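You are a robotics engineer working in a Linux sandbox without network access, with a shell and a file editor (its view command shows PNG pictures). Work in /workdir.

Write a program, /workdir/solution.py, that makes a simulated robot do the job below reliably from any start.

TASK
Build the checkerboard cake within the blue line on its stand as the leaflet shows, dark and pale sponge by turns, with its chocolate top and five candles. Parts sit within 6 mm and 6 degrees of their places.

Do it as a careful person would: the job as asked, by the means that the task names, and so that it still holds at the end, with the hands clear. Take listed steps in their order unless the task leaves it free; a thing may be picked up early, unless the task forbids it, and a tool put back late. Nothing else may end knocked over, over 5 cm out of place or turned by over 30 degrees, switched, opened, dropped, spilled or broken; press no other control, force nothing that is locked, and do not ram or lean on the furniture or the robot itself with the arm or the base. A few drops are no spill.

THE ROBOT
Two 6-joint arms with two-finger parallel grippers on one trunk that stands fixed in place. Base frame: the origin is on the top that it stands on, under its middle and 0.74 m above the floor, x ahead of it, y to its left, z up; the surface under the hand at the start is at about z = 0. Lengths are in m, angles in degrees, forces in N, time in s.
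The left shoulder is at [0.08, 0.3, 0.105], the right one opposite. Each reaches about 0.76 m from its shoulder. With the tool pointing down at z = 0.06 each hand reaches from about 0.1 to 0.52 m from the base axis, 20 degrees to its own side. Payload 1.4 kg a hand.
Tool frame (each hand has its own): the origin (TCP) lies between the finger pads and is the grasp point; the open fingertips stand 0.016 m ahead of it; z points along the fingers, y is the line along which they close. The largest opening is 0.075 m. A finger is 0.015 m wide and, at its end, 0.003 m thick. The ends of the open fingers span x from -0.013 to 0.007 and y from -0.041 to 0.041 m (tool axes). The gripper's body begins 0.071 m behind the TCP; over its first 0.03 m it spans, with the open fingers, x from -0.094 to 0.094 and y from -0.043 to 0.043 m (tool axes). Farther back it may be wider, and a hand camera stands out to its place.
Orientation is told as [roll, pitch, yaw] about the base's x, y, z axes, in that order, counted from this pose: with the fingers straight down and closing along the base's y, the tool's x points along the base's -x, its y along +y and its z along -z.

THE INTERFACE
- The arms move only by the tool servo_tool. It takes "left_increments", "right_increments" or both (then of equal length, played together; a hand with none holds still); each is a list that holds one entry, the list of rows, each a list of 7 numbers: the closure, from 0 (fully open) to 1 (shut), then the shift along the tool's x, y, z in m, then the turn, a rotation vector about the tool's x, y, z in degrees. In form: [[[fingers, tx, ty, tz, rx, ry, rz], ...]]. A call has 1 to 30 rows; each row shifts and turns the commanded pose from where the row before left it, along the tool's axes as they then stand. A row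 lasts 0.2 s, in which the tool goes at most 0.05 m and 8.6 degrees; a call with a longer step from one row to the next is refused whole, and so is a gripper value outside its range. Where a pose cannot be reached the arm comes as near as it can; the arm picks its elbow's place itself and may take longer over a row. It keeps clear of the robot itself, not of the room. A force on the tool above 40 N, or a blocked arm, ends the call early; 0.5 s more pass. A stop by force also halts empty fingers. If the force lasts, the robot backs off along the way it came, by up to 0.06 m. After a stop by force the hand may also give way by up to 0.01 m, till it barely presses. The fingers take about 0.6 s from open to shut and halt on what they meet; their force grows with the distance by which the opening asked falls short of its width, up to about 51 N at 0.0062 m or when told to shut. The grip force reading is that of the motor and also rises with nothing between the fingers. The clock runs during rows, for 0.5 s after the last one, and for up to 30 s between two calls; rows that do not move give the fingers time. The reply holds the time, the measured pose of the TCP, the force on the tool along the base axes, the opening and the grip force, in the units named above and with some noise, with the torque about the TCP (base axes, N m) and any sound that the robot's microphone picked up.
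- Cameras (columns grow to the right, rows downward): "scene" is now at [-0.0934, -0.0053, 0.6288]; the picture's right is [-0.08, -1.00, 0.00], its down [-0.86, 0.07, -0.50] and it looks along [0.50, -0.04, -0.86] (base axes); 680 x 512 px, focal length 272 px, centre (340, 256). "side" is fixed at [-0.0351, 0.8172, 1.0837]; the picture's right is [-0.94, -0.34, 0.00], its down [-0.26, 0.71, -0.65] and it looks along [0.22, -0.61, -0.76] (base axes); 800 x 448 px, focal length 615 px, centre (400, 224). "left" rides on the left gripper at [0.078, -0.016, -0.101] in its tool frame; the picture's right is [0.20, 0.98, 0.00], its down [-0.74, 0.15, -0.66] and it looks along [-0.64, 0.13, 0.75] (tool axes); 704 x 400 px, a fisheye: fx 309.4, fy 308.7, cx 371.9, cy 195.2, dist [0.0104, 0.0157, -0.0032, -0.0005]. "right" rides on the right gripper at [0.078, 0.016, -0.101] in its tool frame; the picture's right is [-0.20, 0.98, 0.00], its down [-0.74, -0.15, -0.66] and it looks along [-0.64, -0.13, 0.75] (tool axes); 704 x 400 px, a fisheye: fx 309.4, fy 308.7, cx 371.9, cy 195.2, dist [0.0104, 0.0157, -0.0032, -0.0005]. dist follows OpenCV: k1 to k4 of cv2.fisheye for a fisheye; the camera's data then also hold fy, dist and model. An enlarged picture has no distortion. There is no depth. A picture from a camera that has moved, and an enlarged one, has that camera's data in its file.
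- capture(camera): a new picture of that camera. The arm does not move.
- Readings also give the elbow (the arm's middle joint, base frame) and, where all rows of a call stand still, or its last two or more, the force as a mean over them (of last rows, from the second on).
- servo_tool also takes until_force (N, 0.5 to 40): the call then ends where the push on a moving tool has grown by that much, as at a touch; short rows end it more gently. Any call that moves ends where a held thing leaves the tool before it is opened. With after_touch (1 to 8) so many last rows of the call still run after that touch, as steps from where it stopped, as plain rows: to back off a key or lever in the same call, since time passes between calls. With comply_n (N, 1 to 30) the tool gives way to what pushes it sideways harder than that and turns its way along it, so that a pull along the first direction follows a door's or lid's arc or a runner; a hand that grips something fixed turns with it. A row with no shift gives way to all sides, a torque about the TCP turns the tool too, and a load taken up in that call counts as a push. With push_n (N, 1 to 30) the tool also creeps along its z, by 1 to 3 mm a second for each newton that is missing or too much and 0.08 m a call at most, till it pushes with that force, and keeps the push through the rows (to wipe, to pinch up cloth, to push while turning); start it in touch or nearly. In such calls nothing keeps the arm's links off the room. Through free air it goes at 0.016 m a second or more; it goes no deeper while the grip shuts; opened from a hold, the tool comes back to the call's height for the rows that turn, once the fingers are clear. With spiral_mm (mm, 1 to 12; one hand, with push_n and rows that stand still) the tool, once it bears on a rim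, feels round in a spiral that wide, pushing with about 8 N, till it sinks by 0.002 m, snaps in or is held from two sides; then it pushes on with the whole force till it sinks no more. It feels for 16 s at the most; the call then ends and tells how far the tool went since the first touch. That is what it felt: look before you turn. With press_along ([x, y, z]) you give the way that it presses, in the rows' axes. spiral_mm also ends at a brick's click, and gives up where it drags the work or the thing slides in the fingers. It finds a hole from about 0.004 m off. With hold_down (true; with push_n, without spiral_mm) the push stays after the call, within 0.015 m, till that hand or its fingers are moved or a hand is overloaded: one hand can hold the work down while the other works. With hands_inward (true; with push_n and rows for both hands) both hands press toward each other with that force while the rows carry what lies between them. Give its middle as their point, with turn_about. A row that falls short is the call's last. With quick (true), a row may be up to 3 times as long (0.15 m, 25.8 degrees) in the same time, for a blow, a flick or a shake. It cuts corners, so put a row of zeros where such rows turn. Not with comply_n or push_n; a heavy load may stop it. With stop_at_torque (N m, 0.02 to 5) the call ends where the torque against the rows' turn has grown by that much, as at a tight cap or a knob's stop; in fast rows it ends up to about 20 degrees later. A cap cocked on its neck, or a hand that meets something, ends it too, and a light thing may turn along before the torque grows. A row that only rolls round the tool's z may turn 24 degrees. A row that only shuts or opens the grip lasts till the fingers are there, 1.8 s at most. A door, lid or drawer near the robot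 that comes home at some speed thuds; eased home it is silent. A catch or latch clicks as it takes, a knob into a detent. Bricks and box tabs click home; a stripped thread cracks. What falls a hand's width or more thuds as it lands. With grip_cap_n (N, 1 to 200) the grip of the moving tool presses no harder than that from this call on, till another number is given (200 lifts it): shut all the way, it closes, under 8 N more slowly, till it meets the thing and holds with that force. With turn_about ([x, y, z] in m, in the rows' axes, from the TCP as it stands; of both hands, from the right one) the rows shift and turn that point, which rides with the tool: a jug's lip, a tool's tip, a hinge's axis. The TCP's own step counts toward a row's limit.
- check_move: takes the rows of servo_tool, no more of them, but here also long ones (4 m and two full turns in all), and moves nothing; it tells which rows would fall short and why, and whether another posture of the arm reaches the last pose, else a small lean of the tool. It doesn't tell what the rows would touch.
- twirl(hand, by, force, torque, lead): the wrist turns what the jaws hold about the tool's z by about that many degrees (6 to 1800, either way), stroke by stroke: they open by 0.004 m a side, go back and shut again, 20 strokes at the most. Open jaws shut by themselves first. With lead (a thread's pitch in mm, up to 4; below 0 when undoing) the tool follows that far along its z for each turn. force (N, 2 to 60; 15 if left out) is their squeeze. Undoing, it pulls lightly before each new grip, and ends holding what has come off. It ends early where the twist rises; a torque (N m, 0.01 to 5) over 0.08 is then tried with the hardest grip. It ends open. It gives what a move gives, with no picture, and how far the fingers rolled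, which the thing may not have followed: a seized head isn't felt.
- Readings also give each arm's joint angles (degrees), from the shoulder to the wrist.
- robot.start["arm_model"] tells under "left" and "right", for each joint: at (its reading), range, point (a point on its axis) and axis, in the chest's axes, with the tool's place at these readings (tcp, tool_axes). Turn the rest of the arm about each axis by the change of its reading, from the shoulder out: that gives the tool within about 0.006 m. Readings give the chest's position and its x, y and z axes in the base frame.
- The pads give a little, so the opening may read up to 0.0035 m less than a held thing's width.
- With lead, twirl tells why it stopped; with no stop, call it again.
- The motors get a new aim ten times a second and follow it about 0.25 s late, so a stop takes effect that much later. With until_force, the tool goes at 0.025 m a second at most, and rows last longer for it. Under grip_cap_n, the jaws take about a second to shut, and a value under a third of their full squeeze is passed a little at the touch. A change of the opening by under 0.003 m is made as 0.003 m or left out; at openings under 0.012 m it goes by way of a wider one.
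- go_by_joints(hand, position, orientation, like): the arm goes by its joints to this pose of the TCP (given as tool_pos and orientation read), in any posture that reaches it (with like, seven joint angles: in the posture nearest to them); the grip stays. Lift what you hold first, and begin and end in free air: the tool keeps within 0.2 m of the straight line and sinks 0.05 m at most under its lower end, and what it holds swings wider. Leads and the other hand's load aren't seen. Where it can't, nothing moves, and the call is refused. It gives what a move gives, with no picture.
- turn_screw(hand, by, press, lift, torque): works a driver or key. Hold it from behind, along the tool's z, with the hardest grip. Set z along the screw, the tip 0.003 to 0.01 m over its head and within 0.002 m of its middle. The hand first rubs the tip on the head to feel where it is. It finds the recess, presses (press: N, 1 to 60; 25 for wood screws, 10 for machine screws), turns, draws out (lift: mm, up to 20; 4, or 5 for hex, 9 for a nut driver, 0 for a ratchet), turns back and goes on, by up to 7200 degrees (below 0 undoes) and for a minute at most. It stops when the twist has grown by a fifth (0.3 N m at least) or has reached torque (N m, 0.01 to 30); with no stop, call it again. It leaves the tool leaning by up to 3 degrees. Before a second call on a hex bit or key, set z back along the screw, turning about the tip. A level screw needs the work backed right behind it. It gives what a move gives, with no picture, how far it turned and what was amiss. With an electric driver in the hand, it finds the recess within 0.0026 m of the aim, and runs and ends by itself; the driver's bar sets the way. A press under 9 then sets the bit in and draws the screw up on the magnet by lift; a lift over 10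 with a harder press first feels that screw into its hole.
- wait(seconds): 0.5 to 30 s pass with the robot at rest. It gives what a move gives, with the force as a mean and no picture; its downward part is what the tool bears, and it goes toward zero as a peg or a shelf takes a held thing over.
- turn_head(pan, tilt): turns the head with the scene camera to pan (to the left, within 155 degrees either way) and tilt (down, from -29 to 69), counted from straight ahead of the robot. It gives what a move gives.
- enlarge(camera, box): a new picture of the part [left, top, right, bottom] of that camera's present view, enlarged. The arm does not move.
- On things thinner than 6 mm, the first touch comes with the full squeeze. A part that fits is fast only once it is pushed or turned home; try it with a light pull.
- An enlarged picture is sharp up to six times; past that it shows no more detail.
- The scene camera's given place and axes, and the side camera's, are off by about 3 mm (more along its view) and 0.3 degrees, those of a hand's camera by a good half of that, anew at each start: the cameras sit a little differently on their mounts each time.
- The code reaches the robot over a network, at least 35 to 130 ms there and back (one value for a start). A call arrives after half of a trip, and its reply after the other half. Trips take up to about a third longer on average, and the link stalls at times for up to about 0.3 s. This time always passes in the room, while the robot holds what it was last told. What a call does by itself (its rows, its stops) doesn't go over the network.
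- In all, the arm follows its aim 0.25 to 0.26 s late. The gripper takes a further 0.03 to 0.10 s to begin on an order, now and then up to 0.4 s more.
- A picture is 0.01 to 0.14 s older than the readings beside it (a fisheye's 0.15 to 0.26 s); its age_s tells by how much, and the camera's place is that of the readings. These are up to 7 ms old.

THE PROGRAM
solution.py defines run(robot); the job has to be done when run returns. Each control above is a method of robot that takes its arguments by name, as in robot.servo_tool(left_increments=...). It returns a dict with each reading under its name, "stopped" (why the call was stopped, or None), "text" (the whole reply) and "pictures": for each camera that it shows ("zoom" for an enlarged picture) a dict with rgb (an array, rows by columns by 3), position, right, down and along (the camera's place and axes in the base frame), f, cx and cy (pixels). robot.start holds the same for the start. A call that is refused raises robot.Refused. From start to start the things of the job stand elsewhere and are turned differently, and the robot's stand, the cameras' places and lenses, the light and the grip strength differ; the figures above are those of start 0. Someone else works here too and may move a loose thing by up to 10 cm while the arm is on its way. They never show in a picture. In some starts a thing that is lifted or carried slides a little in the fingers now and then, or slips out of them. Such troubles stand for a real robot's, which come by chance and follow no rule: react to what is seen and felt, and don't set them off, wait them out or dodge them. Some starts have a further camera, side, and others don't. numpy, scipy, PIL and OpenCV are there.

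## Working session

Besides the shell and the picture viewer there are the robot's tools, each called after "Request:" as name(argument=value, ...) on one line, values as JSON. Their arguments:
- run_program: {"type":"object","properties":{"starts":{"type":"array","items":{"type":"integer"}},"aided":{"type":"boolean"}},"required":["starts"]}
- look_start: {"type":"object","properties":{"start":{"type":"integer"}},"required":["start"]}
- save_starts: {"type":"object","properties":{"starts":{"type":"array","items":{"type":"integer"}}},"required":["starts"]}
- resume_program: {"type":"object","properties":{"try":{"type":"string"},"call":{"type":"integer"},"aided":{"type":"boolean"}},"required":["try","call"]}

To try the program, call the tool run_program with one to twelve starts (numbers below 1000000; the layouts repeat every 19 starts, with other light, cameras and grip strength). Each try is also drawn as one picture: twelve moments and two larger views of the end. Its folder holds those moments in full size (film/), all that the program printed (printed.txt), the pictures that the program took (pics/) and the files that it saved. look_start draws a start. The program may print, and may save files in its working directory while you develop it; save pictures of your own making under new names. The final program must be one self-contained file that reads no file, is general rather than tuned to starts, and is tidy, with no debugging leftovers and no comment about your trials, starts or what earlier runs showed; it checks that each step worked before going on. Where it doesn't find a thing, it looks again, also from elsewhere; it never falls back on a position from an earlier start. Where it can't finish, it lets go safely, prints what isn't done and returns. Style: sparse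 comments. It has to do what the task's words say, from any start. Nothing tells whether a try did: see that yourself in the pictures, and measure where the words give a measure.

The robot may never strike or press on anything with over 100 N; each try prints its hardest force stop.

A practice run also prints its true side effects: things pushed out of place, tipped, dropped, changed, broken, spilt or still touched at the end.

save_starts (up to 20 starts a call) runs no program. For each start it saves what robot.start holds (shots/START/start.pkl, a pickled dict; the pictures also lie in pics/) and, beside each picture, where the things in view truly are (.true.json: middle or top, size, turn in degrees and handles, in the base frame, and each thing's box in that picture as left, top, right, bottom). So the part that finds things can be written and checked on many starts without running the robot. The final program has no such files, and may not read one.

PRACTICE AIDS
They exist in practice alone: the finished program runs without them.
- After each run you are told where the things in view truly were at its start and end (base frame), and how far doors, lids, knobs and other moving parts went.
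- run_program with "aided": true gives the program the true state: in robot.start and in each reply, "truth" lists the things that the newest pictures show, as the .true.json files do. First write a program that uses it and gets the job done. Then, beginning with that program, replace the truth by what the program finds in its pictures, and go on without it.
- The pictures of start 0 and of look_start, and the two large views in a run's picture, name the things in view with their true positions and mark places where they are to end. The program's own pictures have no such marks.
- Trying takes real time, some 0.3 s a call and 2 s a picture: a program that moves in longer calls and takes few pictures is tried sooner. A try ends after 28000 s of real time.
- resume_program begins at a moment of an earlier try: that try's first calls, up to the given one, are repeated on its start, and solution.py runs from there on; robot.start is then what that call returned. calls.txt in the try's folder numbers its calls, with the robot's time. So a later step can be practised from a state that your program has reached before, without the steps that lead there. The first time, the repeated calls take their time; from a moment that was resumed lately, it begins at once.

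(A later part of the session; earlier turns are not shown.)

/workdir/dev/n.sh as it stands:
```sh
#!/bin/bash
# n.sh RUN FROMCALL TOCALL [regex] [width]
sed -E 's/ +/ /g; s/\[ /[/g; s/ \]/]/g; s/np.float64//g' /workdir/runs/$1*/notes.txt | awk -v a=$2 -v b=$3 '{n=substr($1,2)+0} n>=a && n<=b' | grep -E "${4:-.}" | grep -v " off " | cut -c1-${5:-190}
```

```bash
cd /workdir; dev/n.sh 050_start141 140 480 "PLAN|error|down|last|TROUBLE|seat|held" 200
```

```text
c141 p59 held 0.99 100.78 [0.8 0.2 -0.3] [-0.1 0.7] [0.5 0.2 0.4] 18.3 0.79 | true [414. -191. 100.] t2 miss [4.2 -4.5 0.9]
c141 p59 error [-0.4 -0.5 0.5] 0.64 | true rel [-1. 0. 7.] t2
c143 p60 held 0.98 83.66 [-0. 0.4 0.1] [-0.5 0.7] [0.8 0.3 0.8] 18.3 0.79 | true [414. -190. 94.] t1 miss [4.5 -4.9 -0.]
c143 p60 down [-0.2 0.4 1.6] 0.82 -1.0 | true rel [-1. 1. 1.] t1
c148 p61 seat 0.72 98.85 [1.3 -1.1 -2.] 1.22 [97.] | true [414. -190. 93.] t0 miss [5.7 -5.8 -2.5]
c148 p61 TROUBLE the pale large ring has not stayed in its place
c153 p63 seat 0.64 100.08 [0.5 -1.7 -0.7] 2.06 [100.] | true [414. -190. 93.] t0 miss [2.8 -8.3 -0.7]
c163 p67 [476s cpu 28] PLAN dark small ring right 0.32 lean 12.0 None
c175 p72 held 0.98 103.0 [-0.8 0.5 -0.2] [-8. -1.6] [0.1 0.2 0.2] 27.8 None | true [160. -432. 48.] t9 miss [-0.5 -3.8 3.8]
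c178 p73 held 0.96 86.82 [-0.3 -0.1 0.4] [-0. 0.1] [0.1 0.2 0.2] 28.3 None | true [413. -195. 143.] t0 miss [3.2 -3.6 0.5]
c178 p73 last 0.76 47.36 [0.3 0.1 -0.] rel [0.8 -1.6 26.] 0.0 [0.2 0.1 0.] | true [414. -190. 93.] t0 miss [5.8 -6.3 -3.5]
c178 p73 error [-4.1 -2.6 20.9] 1.11 | true rel [-1. -5. 50.] t0
c181 p74 held 0.95 93.16 [-0.2 -0. 0.3] [1. -0.2] [0.1 0.2 0.2] 28.6 None | true [417. -191. 122.] t1 miss [3.1 -5.1 -0.2]
c181 p74 last 0.71 53.5 [0.1 0. -0.] rel [0.9 -1.6 26.] 0.0 [0.2 0.1 0.] | true [414. -190. 93.] t0 miss [5.7 -7.4 -3.4]
c181 p74 error [0.1 1. -0.8] 0.43 | true rel [3. -1. 29.] t1
c183 p75 held 0.79 79.67 [-0.6 -0.1 0.6] [-1.6 -0.8] [0.1 0.2 0.2] 29.1 None | true [418. -191. 113.] t2 miss [3.7 -5.2 0.4]
c183 p75 last 0.61 49.0 [0.4 0.1 -0.] rel [1.3 -1.5 26.] 0.01 [0.2 0.1 0.] | true [415. -190. 91.] t1 miss [6.1 -8. -3.2]
c183 p75 down [1.1 1.7 9.6] 2.94 16.0 | true rel [3. -1. 22.] t2
c185 p76 held 0.84 87.33 [-0.1 0. 0.2] [-1.2 -0.7] [0.1 0.2 0.2] 29.3 None | true [416. -192. 119.] t2 miss [3.6 -4.7 -0.1]
c185 p76 last 0.68 53.38 [0.1 -0. -0.] rel [1.5 -1.5 26.] 0.0 [0.2 0.1 0.] | true [414. -190. 93.] t0 miss [6.4 -7.6 -3.1]
c185 p76 error [-0.3 0.8 -4.1] 2.05 | true rel [2. -2. 26.] t2
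c189 p77 held 0.98 100.65 [-0.4 -0.1 0.3] [0.3 -0.5] [0.1 0.2 0.2] 29.7 None | true [418. -194. 122.] t1 miss [2.8 -3.8 0.7]
c189 p77 last 0.68 50.0 [0.1 0. -0.] rel [1.6 -1.5 26.] 0.0 [0.2 0.1 0.] | true [414. -190. 93.] t0 miss [5.9 -6.7 -3.2]
c189 p77 error [1.2 -1.2 -0.1] 0.25 | true rel [4. -4. 29.] t1
c191 p78 held 0.97 101.0 [-0.1 -0. 0.2] [0.4 -0.7] [0.1 0.2 0.2] 29.8 None | true [417. -193. 122.] t1 miss [3.1 -3.8 0.7]
c191 p78 last 0.63 47.11 [0.1 -0. -0.] rel [1.6 -1.5 26.] 0.0 [0.2 0.1 0.] | true [414. -190. 93.] t0 miss [5.7 -7. -3.]
c191 p78 error [0.6 0.1 -0.2] 0.17 | true rel [3. -3. 29.] t1
c193 p79 held 0.68 67.2 [-0.1 -0. 0.2] [-0.7 -1.] [0.1 0.2 0.2] 30.1 None | true [417. -192. 113.] t2 miss [2.9 -3.9 -0.2]
c193 p79 last 0.72 58.0 [0.2 -0. -0.] rel [1.8 -1.6 26.] 0.0 [0.2 0.1 0.] | true [415. -191. 91.] t0 miss [5.9 -6.2 -3.2]
c193 p79 down [-0.5 1. 9.] 1.99 16.0 | true rel [2. -1. 22.] t2
c195 p80 held 0.87 92.65 [-0.1 0. 0.1] [-0.4 -1.1] [0.1 0.2 0.2] 30.1 None | true [416. -192. 120.] t1 miss [3.4 -4. -0.4]
c195 p80 last 0.66 52.0 [0.2 -0.1 -0.] rel [2. -1.6 26.] 0.01 [0.2 0.1 0.] | true [415. -191. 93.] t0 miss [5.9 -6.1 -3.3]
c195 p80 error [-1.1 1. -3.2] 1.63 | true rel [1. -1. 27.] t1
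c198 p81 held 0.93 98.98 [-0.2 -0. 0.2] [1. -0.5] [0.1 0.2 0.2] 30.4 None | true [418. -193. 122.] t1 miss [3.2 -4. -0.1]
c198 p81 last 0.66 51.0 [0.2 -0.1 -0.] rel [2.2 -1.7 26.] 0.0 [0.2 0.1 0.] | true [415. -191. 93.] t0 miss [5.4 -6.1 -3.3]
c198 p81 error [1. -0. -0.8] 0.15 | true rel [3. -2. 29.] t1
c200 p82 held 0.74 76.68 [-0.6 -0.3 0.6] [-1.4 -0.8] [0.1 0.2 0.2] 31.0 None | true [419. -192. 114.] t2 miss [2.7 -4.3 -0.4]
c200 p82 last 0.61 51.66 [1.1 -0.6 -0.] rel [3.3 -2.3 26.] 0.0 [0.2 0.1 0.] | true [416. -191. 92.] t0 miss [5.6 -6.6 -4.1]
c200 p82 down [1.2 0.9 9.6] 2.5 16.0 | true rel [3. -1. 22.] t2
c202 p83 held 0.9 97.74 [-0.1 -0. 0.1] [-1. -0.7] [0.1 0.2 0.2] 31.0 None | true [417. -192. 119.] t2 miss [3.7 -4.7 0.3]
c202 p83 last 0.68 53.93 [-0. 0.1 0.] rel [3.3 -2.2 26.] 0.0 [0.2 0.1 0.] | true [416. -191. 93.] t0 miss [5.2 -6.6 -3.6]
c202 p83 error [0.6 0.5 -3.2] 1.17 | true rel [1. -1. 26.] t2
c204 p84 held 0.95 105.13 [-0.1 -0. 0.2] [-0.1 -0.4] [0.1 0.2 0.2] 31.2 None | true [418. -193. 123.] t1 miss [2.5 -4.6 -0.5]
c204 p84 last 0.69 53.63 [-0. 0.1 0.] rel [3.3 -2.2 26.] 0.0 [0.2 0.1 0.] | true [416. -191. 93.] t0 miss [4.6 -6.3 -3.5]
c204 p84 error [0.9 -0.7 0.] 0.21 | true rel [2. -2. 30.] t1
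c206 p85 held 0.92 102.32 [-0.1 0. 0.] [0.1 -0.5] [0.1 0.2 0.2] 31.3 None | true [417. -192. 123.] t1 miss [2.5 -4.3 -0.4]
c206 p85 last 0.68 53.68 [-0. 0. 0.] rel [3.2 -2.2 26.] 0.0 [0.2 0.1 0.] | true [416. -191. 93.] t0 miss [4.8 -6.5 -3.5]
c206 p85 error [-0.4 0.7 0.2] 0.16 | true rel [1. -1. 30.] t1
c208 p86 held 0.72 75.66 [-0.2 -0.5 0.3] [-1.3 -0.3] [0.1 0.2 0.2] 32.1 None | true [419. -192. 114.] t2 miss [2.8 -4.8 -0.4]
c208 p86 last 0.69 59.0 [0.1 0.1 -0.] rel [3.4 -2.1 26.] 0.0 [0.2 0.1 0.] | true [416. -191. 92.] t0 miss [5.5 -7. -4.]
c208 p86 down [1.4 0.8 9.6] 1.97 16.0 | true rel [3. -1. 22.] t2
c209 p86 TROUBLE the dark small ring does not go down into its place
c211 p87 held 1.0 116.0 [-0.1 -0. 0.1] [-0.2 0.1] [0.1 0.1 0.2] 32.3 None | true [441. -20. 55.] t0 miss [3.9 -3.8 1.5]
c219 p89 last 0.58 92.64 [-0.3 -0.3 -0.] rel [3. -2.3 26.] 0.0 [0.1 0.1 0.] | true [416. -191. 93.] t0 miss [5.1 -8. -3.]
c219 p89 seat 0.0 0.0 [0. 0. 0.] 0.0 [100. 25.] | true [441. -19. 27.] t0 miss [-23.3 -177.9 66.]
c229 p93 [727s cpu 43] PLAN dark small ring right 0.5 lean 16.0 None
c241 p98 held 1.0 105.75 [-0.3 -0.4 0.2] [0.4 -0.1] [0.2 0.1 0.1] 29.0 None | true [441. -19. 53.] t0 miss [4.3 -4.1 1.8]
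c243 p99 held 0.95 84.74 [-0.3 0. 0.4] [0.3 0.1] [0.2 0.1 0.2] 29.5 None | true [414. -193. 139.] t0 miss [3.3 -4.3 0.2]
c243 p99 last 0.89 54.0 [0. 0. -0.] rel [3.1 -2.3 26.] 0.0 [0.2 0.1 0.] | true [416. -191. 93.] t0 miss [5. -4.2 -3.2]
c243 p99 error [-2.6 -3.4 16.3] 1.04 | true rel [-2. -2. 46.] t0
c246 p100 held 0.91 78.66 [-0.3 0.1 0.5] [-0.5 0.6] [0.2 0.1 0.2] 30.1 None | true [417. -190. 122.] t1 miss [3.1 -3.5 0.3]
c246 p100 last 0.67 48.96 [-0. 0. -0.] rel [3.1 -2.3 26.] 0.0 [0.2 0.1 0.] | true [416. -191. 93.] t0 miss [4.8 -3.6 -2.4]
c246 p100 error [0.4 -0. -1.3] 0.14 | true rel [1. 1. 29.] t1
c248 p101 held 0.77 74.34 [-0.8 0.8 0.9] [-1.1 -1.5] [0.2 0.1 0.2] 31.6 None | true [420. -188. 114.] t2 miss [3.3 -3.9 -0.4]
c248 p101 last 0.69 51.08 [0. 0. -0.] rel [3.1 -2.3 26.] 0.0 [0.1 0.1 0.] | true [416. -190. 89.] t1 miss [4.7 -3.2 -2.9]
c248 p101 down [3.9 0.8 11.4] 1.98 16.0 | true rel [4. 2. 25.] t2
c250 p102 held 0.81 75.84 [0. 0. 0.] [-0.1 -1.1] [0.2 0.1 0.2] 31.6 None | true [417. -189. 116.] t1 miss [3.4 -3.9 -0.]
c250 p102 last 0.66 50.09 [-0. -0. -0.] rel [3. -2.3 26.] 0.0 [0.2 0.1 0.] | true [416. -190. 92.] t0 miss [4.6 -3.3 -3.1]
c250 p102 error [0.9 -0.1 -5.9] 1.9 | true rel [1. 1. 24.] t1
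c253 p103 held 0.82 75.84 [0. -0.1 0.1] [-0.8 0.7] [0.2 0.1 0.2] 31.8 None | true [416. -189. 120.] t1 miss [3.1 -3.4 0.6]
c253 p103 last 0.65 48.93 [-0.1 -0. -0.] rel [2.9 -2.3 26.] 0.0 [0.2 0.1 0.] | true [416. -189. 93.] t0 miss [4.6 -4.2 -2.3]
c253 p103 error [-0.1 -0.2 -3.1] 0.51 | true rel [0. 0. 27.] t1
c255 p104 held 0.92 82.24 [-0.1 -0. 0.2] [-1.3 0.2] [0.2 0.1 0.2] 31.9 None | true [415. -188. 124.] t2 miss [3.5 -4.1 0.1]
c255 p104 last 0.58 44.74 [-0.1 0. -0.] rel [2.8 -2.3 26.] 0.0 [0.2 0.1 0.] | true [416. -189. 93.] t0 miss [4.7 -4.7 -2.7]
c255 p104 error [-0.7 0.7 0.8] 0.42 | true rel [-1. 1. 31.] t2
c257 p105 held 0.68 73.96 [0. -0.1 0.] [-2.5 0.4] [0.2 0.1 0.2] 31.9 None | true [419. -191. 113.] t3 miss [3.3 -3.6 0.]
c257 p105 last 0.65 50.41 [-0. -0. -0.] rel [2.8 -2.3 26.] 0.0 [0.1 0.1 0.] | true [416. -189. 91.] t0 miss [4.4 -3.4 -3.1]
c257 p105 down [3.5 -3. 9.1] 1.65 16.0 | true rel [3. -2. 22.] t3
c259 p106 held 0.81 79.05 [0. -0. 0.] [-1.9 0.7] [0.2 0.1 0.2] 31.9 None | true [417. -191. 118.] t3 miss [3.4 -4.2 0.8]
c259 p106 last 0.59 43.62 [-0.1 -0. -0.] rel [2.7 -2.3 26.] 0.0 [0.2 0.1 0.] | true [416. -189. 93.] t0 miss [4.4 -3.7 -2.6]
c259 p106 error [1.6 -3.4 -4.6] 0.91 | true rel [1. -2. 25.] t3
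c261 p107 held 0.95 86.32 [-0.1 -0.1 0.1] [-1.5 0.3] [0.2 0.1 0.2] 31.9 None | true [415. -188. 124.] t2 miss [3.9 -4.3 0.1]
c261 p107 last 0.64 48.89 [-0.1 -0. -0.] rel [2.6 -2.3 26.] 0.0 [0.2 0.1 0.] | true [416. -189. 93.] t0 miss [4.4 -4.2 -2.6]
c261 p107 error [0. -0. 0.7] 0.45 | true rel [-1. 1. 31.] t2
c263 p108 held 0.72 77.25 [-0. -0.1 0.1] [-2.6 0.3] [0.2 0.1 0.2] 32.1 None | true [418. -190. 113.] t3 miss [3.6 -3.5 0.1]
c263 p108 last 0.63 49.84 [-0.1 -0. -0.] rel [2.5 -2.4 26.] 0.0 [0.1 0.1 0.] | true [416. -189. 91.] t0 miss [4.2 -2.4 -2.8]
c263 p108 down [2.9 -2.9 8.9] 1.63 16.0 | true rel [2. -1. 22.] t3
c265 p109 held 0.87 84.43 [-0. -0. 0.1] [-2.3 0.3] [0.2 0.1 0.2] 32.1 None | true [417. -191. 120.] t3 miss [3.2 -3.2 0.4]
c265 p109 last 0.71 52.51 [-0.1 -0. -0.] rel [2.4 -2.4 26.] 0.0 [0.2 0.1 0.] | true [415. -189. 93.] t0 miss [5.3 -2.7 -2.6]
c265 p109 error [1.5 -3.3 -3.] 1.22 | true rel [2. -2. 27.] t3
c270 p110 held 0.92 85.52 [0. -0.2 0.3] [-1.6 0.4] [0.2 0.1 0.2] 32.3 None | true [416. -186. 124.] t2 miss [3.3 -4.3 -0.]
c270 p110 last 0.69 52.21 [-0.1 -0. -0.] rel [2.4 -2.4 26.] 0.0 [0.2 0.1 0.] | true [415. -189. 93.] t0 miss [5.5 -3.5 -2.5]
c270 p110 error [0.3 1.2 0.5] 0.54 | true rel [1. 3. 31.] t2
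c272 p111 held 0.94 92.66 [-0. -0.1 -0.] [-1.1 0.8] [0.2 0.1 0.2] 32.3 None | true [415. -187. 123.] t2 miss [3.8 -4.6 0.3]
c272 p111 last 0.71 53.0 [-0.1 -0. -0.] rel [2.3 -2.4 26.] 0.01 [0.1 0.1 0.] | true [415. -189. 93.] t0 miss [5.3 -3.7 -2.5]
c272 p111 error [-0.2 0.1 -0.1] 0.22 | true rel [0. 2. 30.] t2
c274 p112 held 0.8 86.52 [-0.1 -0.1 0.1] [-2.7 0.6] [0.2 0.1 0.2] 32.4 None | true [419. -190. 113.] t3 miss [2.5 -3.3 -0.5]
c274 p112 last 0.61 47.63 [-0. -0. -0.] rel [2.3 -2.4 26.] 0.0 [0.2 0.1 0.] | true [415. -188. 90.] t0 miss [4.9 -3. -3.]
c274 p112 down [3.1 -3.3 9.4] 1.84 16.0 | true rel [4. -2. 23.] t3
c275 p112 TROUBLE the dark small ring does not go down into its place
c277 p113 held 1.0 114.0 [-0.2 -0.2 0.2] [-0.1 0.2] [0.2 0.1 0.2] 32.5 None | true [359. -20. 49.] t1 miss [5. -2.7 2.4]
c285 p115 last 0.52 80.0 [0.1 -0. 0.] rel [1.3 0.3 26.] -0.0 [0.1 0.1 0.] | true [415. -188. 93.] t0 miss [2.8 -7.7 -0.4]
c285 p115 seat 0.0 0.0 [-0. 0. 0.] 0.0 [100. 23.1] | true [361. -21. 27.] t0 miss [56.2 -174.4 66.]
c295 p119 [991s cpu 59] PLAN dark small ring right 0.51 lean 12.0 None
c309 p124 held 1.0 113.0 [-2. 0.7 0.6] [1.5 -0.5] [0.1 0.1 0.2] 31.6 None | true [363. -19. 48.] t1 miss [4. -3.3 2.3]
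c311 p125 held 0.96 84.12 [-0.1 -0.1 0.2] [0.9 0.3] [0.2 0.1 0.2] 31.9 None | true [412. -190. 140.] t1 miss [3.2 -5.5 0.2]
c311 p125 last 0.73 53.81 [0.2 -0.1 -0.] rel [1.5 0.1 26.] 0.0 [0.1 0.2 0.] | true [415. -188. 93.] t0 miss [4.6 -9.8 -1.6]
c311 p125 error [-4.3 2.8 15.7] 1.3 | true rel [-3. -2. 47.] t1
c315 p126 held 0.92 88.02 [0. -0.2 0.] [0.5 -0.8] [0.2 0.2 0.2] 32.1 None | true [417. -195. 125.] t1 miss [2.6 -4. -0.2]
c315 p126 last 0.68 52.42 [0.2 -0. -0.] rel [1.6 0.1 26.] -0.0 [0.2 0.1 0.] | true [415. -188. 93.] t0 miss [4.7 -8. -1.6]
c315 p126 error [0.2 -2.5 0.4] 0.48 | true rel [2. -7. 32.] t1
c318 p127 held 0.97 93.0 [0. -0. 0.1] [-0.1 -0.9] [0.2 0.1 0.2] 32.1 None | true [417. -192. 124.] t1 miss [2.4 -4.5 0.7]
c318 p127 last 0.61 46.37 [0.1 -0.1 -0.] rel [1.8 0. 26.] -0.0 [0.2 0.1 0.] | true [415. -188. 93.] t0 miss [4.5 -8.2 -1.6]
c318 p127 error [0.5 0.3 0.3] 0.14 | true rel [2. -4. 31.] t1
c320 p128 held 0.66 54.14 [1. 0.3 -0.1] [-0.4 -2.6] [0.2 0.2 0.2] 32.3 None | true [417. -190. 113.] t3 miss [2.2 -5.1 0.3]
c320 p128 last 0.75 58.94 [0.2 -0.1 -0.] rel [1.9 -0.1 26.] 0.0 [0.2 0.1 0.] | true [416. -188. 93.] t0 miss [4.3 -9.5 -1.8]
c320 p128 down [-0.4 3.2 6.] 1.4 16.0 | true rel [1. -2. 20.] t3
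c322 p129 held 0.95 95.23 [-0.5 -0. 0.1] [0.9 -2.4] [0.2 0.2 0.2] 32.3 None | true [416. -190. 124.] t3 miss [3.3 -5.8 0.1]
c322 p129 last 0.67 51.69 [0.1 -0.2 -0.] rel [2. -0.3 26.] -0.0 [0.1 0.1 0.] | true [416. -188. 93.] t0 miss [4.1 -9.6 -1.7]
c322 p129 error [-0.4 2.6 -0.2] 1.85 | true rel [0. -2. 31.] t3
c325 p130 held 0.92 84.14 [0.1 -0. 0.1] [-0.1 -0.9] [0.2 0.1 0.2] 32.3 None | true [416. -194. 125.] t1 miss [3. -4.2 0.5]
c325 p130 last 0.81 62.02 [0.1 -0. -0.] rel [2.1 -0.3 26.] -0.0 [0.1 0.1 0.] | true [416. -188. 93.] t0 miss [3.8 -8.6 -1.6]
c325 p130 error [-0.1 -1.2 1.1] 0.1 | true rel [0. -6. 32.] t1
c327 p131 held 0.96 87.56 [0.1 0. 0.] [0. -1.] [0.2 0.1 0.2] 32.3 None | true [416. -192. 123.] t1 miss [3.3 -4.6 0.8]
c327 p131 last 0.65 48.72 [0.1 -0.1 -0.] rel [2.2 -0.4 26.] -0.0 [0.2 0.1 0.] | true [416. -188. 93.] t0 miss [4.2 -9.1 -1.3]
c327 p131 error [-0.2 0.9 -0.9] 0.33 | true rel [0. -4. 30.] t1
c329 p132 held 0.72 75.62 [-0.2 -0.3 0.1] [-1.6 -0.3] [0.2 0.1 0.2] 32.4 None | true [417. -190. 114.] t2 miss [3. -5.8 0.3]
c329 p132 last 0.71 56.45 [0.3 -0.4 -0.] rel [2.5 -0.8 26.] -0.0 [0.2 0.1 0.] | true [416. -189. 92.] t0 miss [4.7 -9.3 -1.8]
c329 p132 down [0.5 2.5 8.] 1.61 16.0 | true rel [1. -1. 22.] t2
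c331 p133 held 0.93 95.76 [-0.2 -0.1 0.1] [-1.1 -0.1] [0.2 0.1 0.2] 32.4 None | true [416. -191. 121.] t1 miss [3. -5.7 -0.2]
c331 p133 last 0.65 50.79 [0. -0. -0.] rel [2.5 -0.8 26.] -0.0 [0.2 0.1 0.] | true [416. -189. 93.] t0 miss [4.2 -9.1 -1.5]
c331 p133 error [-0.1 1.4 -3.6] 0.7 | true rel [0. -2. 28.] t1
c333 p134 held 0.97 91.81 [-0.1 -0.1 0.1] [-0.5 -0.3] [0.2 0.1 0.2] 32.4 None | true [416. -194. 124.] t1 miss [3. -4.4 0.1]
c333 p134 last 0.72 56.14 [0.1 -0.1 -0.] rel [2.6 -0.9 26.] -0.0 [0.2 0.1 0.] | true [416. -189. 93.] t0 miss [4. -7.7 -1.6]
c333 p134 error [0.1 -1.5 -0.3] 0.69 | true rel [0. -5. 31.] t1
c336 p135 held 0.96 88.64 [0. -0.1 0.] [-0.5 -0.9] [0.2 0.1 0.2] 32.5 None | true [416. -193. 124.] t1 miss [3.5 -4.4 0.1]
c336 p135 last 0.68 53.28 [0.1 -0.1 -0.] rel [2.7 -1. 26.] -0.0 [0.2 0.1 0.] | true [416. -189. 93.] t0 miss [3.9 -7.8 -1.7]
c336 p135 error [0.6 -0.4 -0.2] 0.09 | true rel [0. -4. 31.] t1
c338 p136 held 0.74 64.76 [1.2 0.4 -0.3] [-0.3 -3.1] [0.2 0.2 0.2] 32.5 None | true [417. -191. 113.] t3 miss [2.6 -4. -0.2]
c338 p136 last 0.75 60.2 [0. -0. 0.] rel [2.7 -1. 26.] -0.0 [0.1 0.1 0.] | true [416. -189. 92.] t0 miss [4.5 -8.4 -1.3]
c338 p136 down [0.1 2.9 6.1] 2.07 16.0 | true rel [1. -2. 21.] t3
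c340 p137 held 0.96 93.89 [-0.5 -0.1 0.2] [0.9 -2.6] [0.2 0.2 0.2] 32.5 None | true [415. -191. 123.] t3 miss [3. -5. 0.1]
c340 p137 last 0.67 50.91 [0. -0.1 -0.] rel [2.8 -1.1 26.] -0.0 [0.2 0.1 0.] | true [416. -189. 93.] t0 miss [4.3 -8.5 -1.8]
c340 p137 error [-1.5 2.1 -1.1] 2.26 | true rel [-1. -2. 30.] t3
c342 p138 held 0.98 86.0 [0. 0. 0.1] [-0.2 -0.7] [0.2 0.1 0.2] 32.5 None | true [416. -193. 123.] t1 miss [2.8 -4.3 0.6]
c342 p138 last 0.63 47.21 [0. -0. -0.] rel [2.8 -1.1 26.] -0.0 [0.2 0.2 0.] | true [416. -189. 93.] t0 miss [4.2 -8.3 -1.6]
c342 p138 error [-0.4 0.1 -0.8] 0.28 | true rel [0. -4. 30.] t1
c344 p139 held 0.76 81.68 [-0.1 -0.2 0.] [-1.8 -0.6] [0.2 0.1 0.2] 32.5 None | true [417. -191. 115.] t2 miss [3.7 -4.9 -0.2]
c344 p139 last 0.69 54.54 [0.1 -0.1 -0.] rel [2.8 -1.3 26.] -0.0 [0.1 0.1 0.] | true [416. -189. 93.] t0 miss [4.8 -9.5 -1.9]
c344 p139 down [1.2 2.5 7.7] 1.4 16.0 | true rel [1. -2. 22.] t2
c345 p139 TROUBLE the dark small ring does not go down into its place
c347 p140 held 1.0 114.0 [-0.2 -0.1 0.3] [-0.1 -0.] [0.2 0.1 0.2] 32.7 None | true [420. -20. 54.] t0 miss [4.3 -3.1 2.]
c355 p142 last 0.69 107.61 [-0.1 -0.1 -0.] rel [2.7 -1.3 26.] -0.0 [0.1 0.1 0.] | true [416. -189. 93.] t0 miss [5.5 -9.1 -3.9]
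c355 p142 seat 0.0 0.0 [-0. 0. -0.] 0.0 [100. 24.4] | true [421. -19. 27.] t0 miss [-3.3 -177. 66.]
c365 p146 [1250s cpu 75] PLAN dark small ring right 1.45 lean 12.0 None
c377 p151 held 1.0 111.0 [-3.7 -0.3 0.2] [1.1 -0.3] [0.1 0.1 0.2] 31.5 None | true [422. -18. 53.] t1 miss [4.5 -4.1 1.9]
c379 p152 held 0.98 79.0 [-0.1 -0.1 0.2] [0.7 0.2] [0.2 0.1 0.2] 31.6 None | true [415. -191. 140.] t0 miss [2.9 -5.1 0.5]
c379 p152 last 0.8 56.0 [-0.1 0.1 -0.] rel [2.7 -1.3 26.] 0.01 [0.1 0.2 0.] | true [416. -189. 93.] t0 miss [2.4 -5.8 -1.4]
c379 p152 error [0.6 -2.3 15.9] 1.6 | true rel [-1. -2. 47.] t0
c382 p153 held 0.94 98.64 [0.1 -0.1 0.1] [-0.7 0.9] [0.2 0.1 0.2] 31.8 None | true [414. -190. 123.] t2 miss [3.4 -3.6 0.4]
c382 p153 last 0.63 47.6 [-0. 0.1 -0.] rel [2.6 -1.2 26.] 0.0 [0.1 0.2 0.] | true [416. -189. 93.] t0 miss [2.8 -4.6 -0.9]
c382 p153 error [-0.2 -0.7 -1.7] 0.5 | true rel [-2. -1. 30.] t2
c384 p154 held 0.78 63.04 [0.4 0.1 0.] [-1.7 1.4] [0.2 0.1 0.2] 31.9 None | true [416. -191. 114.] t3 miss [3.1 -3.5 -0.4]
c384 p154 last 0.71 55.28 [-0. 0. -0.] rel [2.6 -1.1 26.] 0.01 [0.1 0.2 0.] | true [416. -189. 93.] t0 miss [2.3 -3.4 -1.3]
c384 p154 down [2.1 -2.9 5.8] 1.0 16.0 | true rel [0. -2. 21.] t3
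c386 p155 held 0.96 104.0 [-0.2 -0. -0.1] [-1. 1.9] [0.2 0.1 0.2] 31.9 None | true [415. -191. 125.] t2 miss [2.6 -3.9 -0.3]
c386 p155 last 0.53 41.71 [-0. 0.1 -0.] rel [2.5 -1. 26.] 0.0 [0.1 0.2 0.] | true [416. -189. 93.] t0 miss [2. -3.7 -1.]
c386 p155 error [0.9 -3. -0.3] 1.5 | true rel [-1. -2. 32.] t2
c388 p156 held 0.96 100.87 [-0. -0. 0.1] [-0.9 0.5] [0.2 0.1 0.2] 31.9 None | true [413. -188. 124.] t1 miss [3.6 -4.2 0.2]
c388 p156 last 0.65 50.31 [-0. 0.1 -0.] rel [2.5 -0.9 26.] 0.0 [0.1 0.2 0.] | true [416. -189. 93.] t0 miss [2.4 -4. -1.]
c388 p156 error [-0.6 0.3 -0.8] 0.11 | true rel [-3. 1. 31.] t1
c390 p157 held 0.72 62.3 [0.4 0.1 -0.] [-2.1 0.7] [0.2 0.1 0.2] 31.9 None | true [417. -190. 114.] t3 miss [2.5 -4.3 0.4]
c390 p157 last 0.73 55.84 [-0. 0.1 -0.] rel [2.5 -0.9 26.] 0.0 [0.1 0.2 0.] | true [416. -188. 93.] t0 miss [2.3 -4. -1.4]
c390 p157 down [2.6 -2.8 6.8] 1.31 16.0 | true rel [1. -2. 21.] t3
c392 p158 held 0.91 97.28 [-0.3 -0.1 0.] [-1.4 1.] [0.2 0.1 0.2] 31.9 None | true [415. -191. 124.] t2 miss [2.8 -3.5 0.5]
c392 p158 last 0.61 47.29 [-0. 0.1 -0.] rel [2.4 -0.8 26.] 0.0 [0.1 0.2 0.] | true [416. -189. 93.] t0 miss [2.1 -3.3 -1.3]
c392 p158 error [1.1 -2.8 -0.3] 0.77 | true rel [-1. -2. 31.] t2
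c394 p159 held 0.95 97.59 [-0. -0. 0.1] [-1. 0.5] [0.2 0.1 0.2] 32.1 None | true [414. -188. 125.] t1 miss [2.6 -4. 0.]
c394 p159 last 0.7 53.09 [-0. 0. -0.] rel [2.4 -0.8 26.] 0.01 [0.1 0.2 0.] | true [416. -189. 93.] t0 miss [2.3 -4. -1.3]
c394 p159 error [-0.4 0.3 0.4] 0.16 | true rel [-2. 1. 32.] t1
c396 p160 held 0.76 67.19 [0.9 0.2 -0.1] [-1.5 1.7] [0.2 0.1 0.2] 32.1 None | true [417. -189. 113.] t3 miss [2.9 -4.6 -0.2]
c396 p160 last 0.69 53.0 [0. 0.1 -0.] rel [2.4 -0.7 26.] 0.01 [0.1 0.2 0.] | true [416. -187. 92.] t0 miss [2.6 -4.3 -1.4]
c396 p160 down [2.4 -3.1 6.1] 1.09 16.0 | true rel [1. -2. 21.] t3
c398 p161 held 0.97 101.38 [-0.1 -0. 0.1] [-0.6 2.2] [0.2 0.1 0.2] 32.1 None | true [415. -190. 123.] t2 miss [3.3 -4. 0.4]
c398 p161 last 0.64 48.46 [-0. 0.1 -0.] rel [2.4 -0.6 26.] 0.0 [0.1 0.2 0.] | true [415. -188. 93.] t0 miss [3. -3.7 -1.3]
c398 p161 error [1.3 -3.2 -1.4] 1.66 | true rel [0. -2. 30.] t2
c400 p162 held 0.96 81.0 [0. -0. 0.1] [-0.6 0.5] [0.2 0.1 0.2] 32.3 None | true [414. -187. 126.] t1 miss [3.3 -4.2 -0.1]
c400 p162 last 0.64 48.9 [-0. 0. -0.] rel [2.4 -0.6 26.] 0.0 [0.1 0.2 0.] | true [415. -188. 93.] t0 miss [3.4 -4.1 -1.1]
c400 p162 error [-0.1 0.4 1.] 0.09 | true rel [-1. 1. 33.] t1
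c402 p163 held 0.77 65.82 [1.3 0.1 -0.1] [-1.1 2.2] [0.2 0.1 0.2] 32.3 None | true [416. -189. 113.] t3 miss [3.1 -3.8 -0.4]
c402 p163 last 0.65 50.0 [0. 0.1 -0.] rel [2.4 -0.6 26.] 0.0 [0.1 0.2 0.] | true [415. -187. 92.] t0 miss [3.1 -3.4 -1.4]
c402 p163 down [2.1 -3.2 6.] 1.46 16.0 | true rel [1. -2. 21.] t3
c403 p163 TROUBLE the dark small ring does not go down into its place
c405 p164 held 1.0 113.0 [0.2 -0.1 0.3] [0.9 0.5] [0.2 0.1 0.1] 32.4 None | true [319. -41. 54.] t1 miss [5.6 -2.2 1.5]
c413 p166 last 0.34 53.11 [-1. 1.7 -0.] rel [1.4 1.1 26.] -0.0 [0.1 0.2 0.] | true [415. -187. 93.] t0 miss [1. -6.5 2.1]
c413 p166 seat 0.0 0.0 [-0. -0. -0.] 0.0 [96.2 24.4] | true [321. -42. 27.] t0 miss [96.8 -154.2 66.]
c423 p170 [1464s cpu 90] PLAN dark small ring right 1.86 lean 12.0 None
c436 p175 held 1.0 106.0 [-0.3 -0.2 0.2] [0.7 0.] [0.2 0.1 0.2] 27.6 None | true [320. -43. 52.] t0 miss [5.1 -2.4 2.3]
c438 p176 held 0.98 81.66 [-0.3 0.1 0.4] [-0.4 0.1] [0.2 0.1 0.2] 28.2 None | true [413. -191. 144.] t1 miss [3.3 -5.4 0.1]
c438 p176 last 0.76 51.67 [-0. 0. -0.] rel [2.4 -0.5 26.] 0.0 [0.1 0.2 0.] | true [415. -187. 93.] t0 miss [3.6 -9. -0.3]
c438 p176 error [-1.3 -0.6 18.4] 0.07 | true rel [-2. -4. 51.] t1
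c440 p177 held 0.95 96.0 [-0.1 0. 0.2] [-0.3 0.1] [0.2 0.1 0.2] 28.5 None | true [415. -191. 126.] t1 miss [2.5 -4.9 -0.2]
c440 p177 last 0.67 50.36 [-0.1 0.1 -0.] rel [2.3 -0.4 26.] 0.0 [0.1 0.2 0.] | true [415. -187. 93.] t0 miss [3.4 -8.1 -0.3]
c440 p177 error [-0.1 -1. 0.] 0.17 | true rel [0. -4. 33.] t1
c442 p178 held 0.77 59.84 [-1.3 -0.2 1.3] [-2.6 2.3] [0.2 0.1 0.2] 29.3 None | true [417. -189. 113.] t4 miss [2.6 -5.7 -0.]
c442 p178 last 0.72 54.29 [-0.2 0.1 -0.] rel [2.2 -0.3 26.] 0.01 [0.1 0.1 0.] | true [415. -187. 92.] t0 miss [3.9 -9.8 -0.9]
c442 p178 down [2.1 1.4 5.9] 2.25 16.0 | true rel [2. -2. 21.] t4
c444 p179 held 0.7 37.24 [-4.7 0.7 3.4] [-8.4 7.7] [0.4 0.2 0.5] 33.3 None | true [418. -191. 101.] t12 miss [3.2 -6.3 -0.7]
c444 p179 last 0.89 70.0 [0.4 -0.9 -0.] rel [2.6 -1.3 26.] 0.01 [0.1 0.1 0.] | true [418. -190. 89.] t0 miss [3.8 -9.8 -0.8]
c444 p179 down [2.1 0.4 11.4] 13.11 1.0 | true rel [0. -1. 12.] t12
c446 p180 held 0.87 51.94 [0.1 -0. 0.5] [-6.5 9.2] [0.2 0.1 0.3] 33.0 None | true [415. -193. 105.] t11 miss [2.6 -5.7 0.3]
c446 p180 last 0.87 69.0 [-0.3 0.1 -0.] rel [2.3 -1.2 26.] -0.0 [0.1 0.1 0.] | true [414. -192. 93.] t0 miss [3.9 -9.7 -0.1]
c446 p180 error [1.8 0.6 -20.4] 11.26 | true rel [1. -1. 12.] t11
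c451 p181 held 0.9 78.0 [-0.2 -0.1 0.5] [0.5 -0.5] [0.2 0.1 0.3] 33.6 None | true [415. -198. 125.] t1 miss [1.8 -4.1 0.4]
c451 p181 last 0.66 58.31 [0. -0.1 -0.] rel [2.3 -1.3 26.] 0.0 [0.1 0.1 0.] | true [414. -194. 93.] t0 miss [3. -7.3 -0.5]
c451 p181 error [0.3 -0.6 -0.1] 0.74 | true rel [1. -4. 32.] t1
c453 p182 held 0.85 44.0 [-2.2 -1.4 2.9] [-1.1 6.2] [0.3 0.2 0.4] 34.5 None | true [414. -196. 110.] t7 miss [2.5 -4.2 0.2]
c453 p182 last 0.8 71.0 [0.1 -0.2 -0.] rel [2.4 -1.4 26.] 0.0 [0.1 0.1 0.] | true [414. -195. 93.] t0 miss [3.3 -7.9 -0.8]
c453 p182 down [0.1 0.9 2.1] 7.12 16.0 | true rel [0. -1. 17.] t7
c455 p183 held 0.78 73.27 [-0.3 -0.7 17.] [-0.7 6.9] [0.2 0.1 0.3] 34.5 None | true [414. -196. 110.] t7 miss [2.1 -4.2 0.3]
c455 p183 last 0.77 72.0 [0.1 -0.1 -0.] rel [2.5 -1.5 26.] 0.0 [0.1 0.1 0.] | true [414. -195. 93.] t0 miss [2.8 -7.8 -0.8]
c455 p183 error [0.2 0.6 -14.8] 7.51 | true rel [0. -1. 17.] t7
c455 p183 TROUBLE the right hand cannot reach its goal
c462 p185 last 0.33 48.21 [-2.7 -3.4 0.] rel [-0.2 -4.9 26.] -0.0 [0.2 0.2 0.] | true [414. -195. 93.] t0 miss [-0.1 -5.1 2.9]
c462 p185 seat 0.15 16.0 [0. -0.1 13.3] 1.83 [74.4 100.] | true [414. -196. 110.] t7 miss [4.4 -1.8 -3.7]
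c472 p189 PLAN nudge 0.24 [7.2 -37.7 20.]
c474 p190 last 0.85 63.42 [0. -0. 0.] rel [2.5 -1.5 26.] 0.0 [0.2 0.1 0.] | true [414. -195. 93.] t0 miss [6.1 -5.3 -4.4]
c479 p191 last 0.64 83.65 [0.1 -0.3 -0.] rel [2.6 -1.8 26.] -0.0 [0.1 0.1 0.] | true [415. -195. 93.] t0 miss [5.5 -5.3 -2.6]
c479 p191 seat 0.76 74.0 [-0.1 -0.6 2.4] 0.41 [100. 100.] | true [416. -196. 93.] t0 miss [3.7 -4.4 -0.2]
c479 p191 [1666s cpu 105] PLAN pale round right 0.16 lean 12.0 None
```

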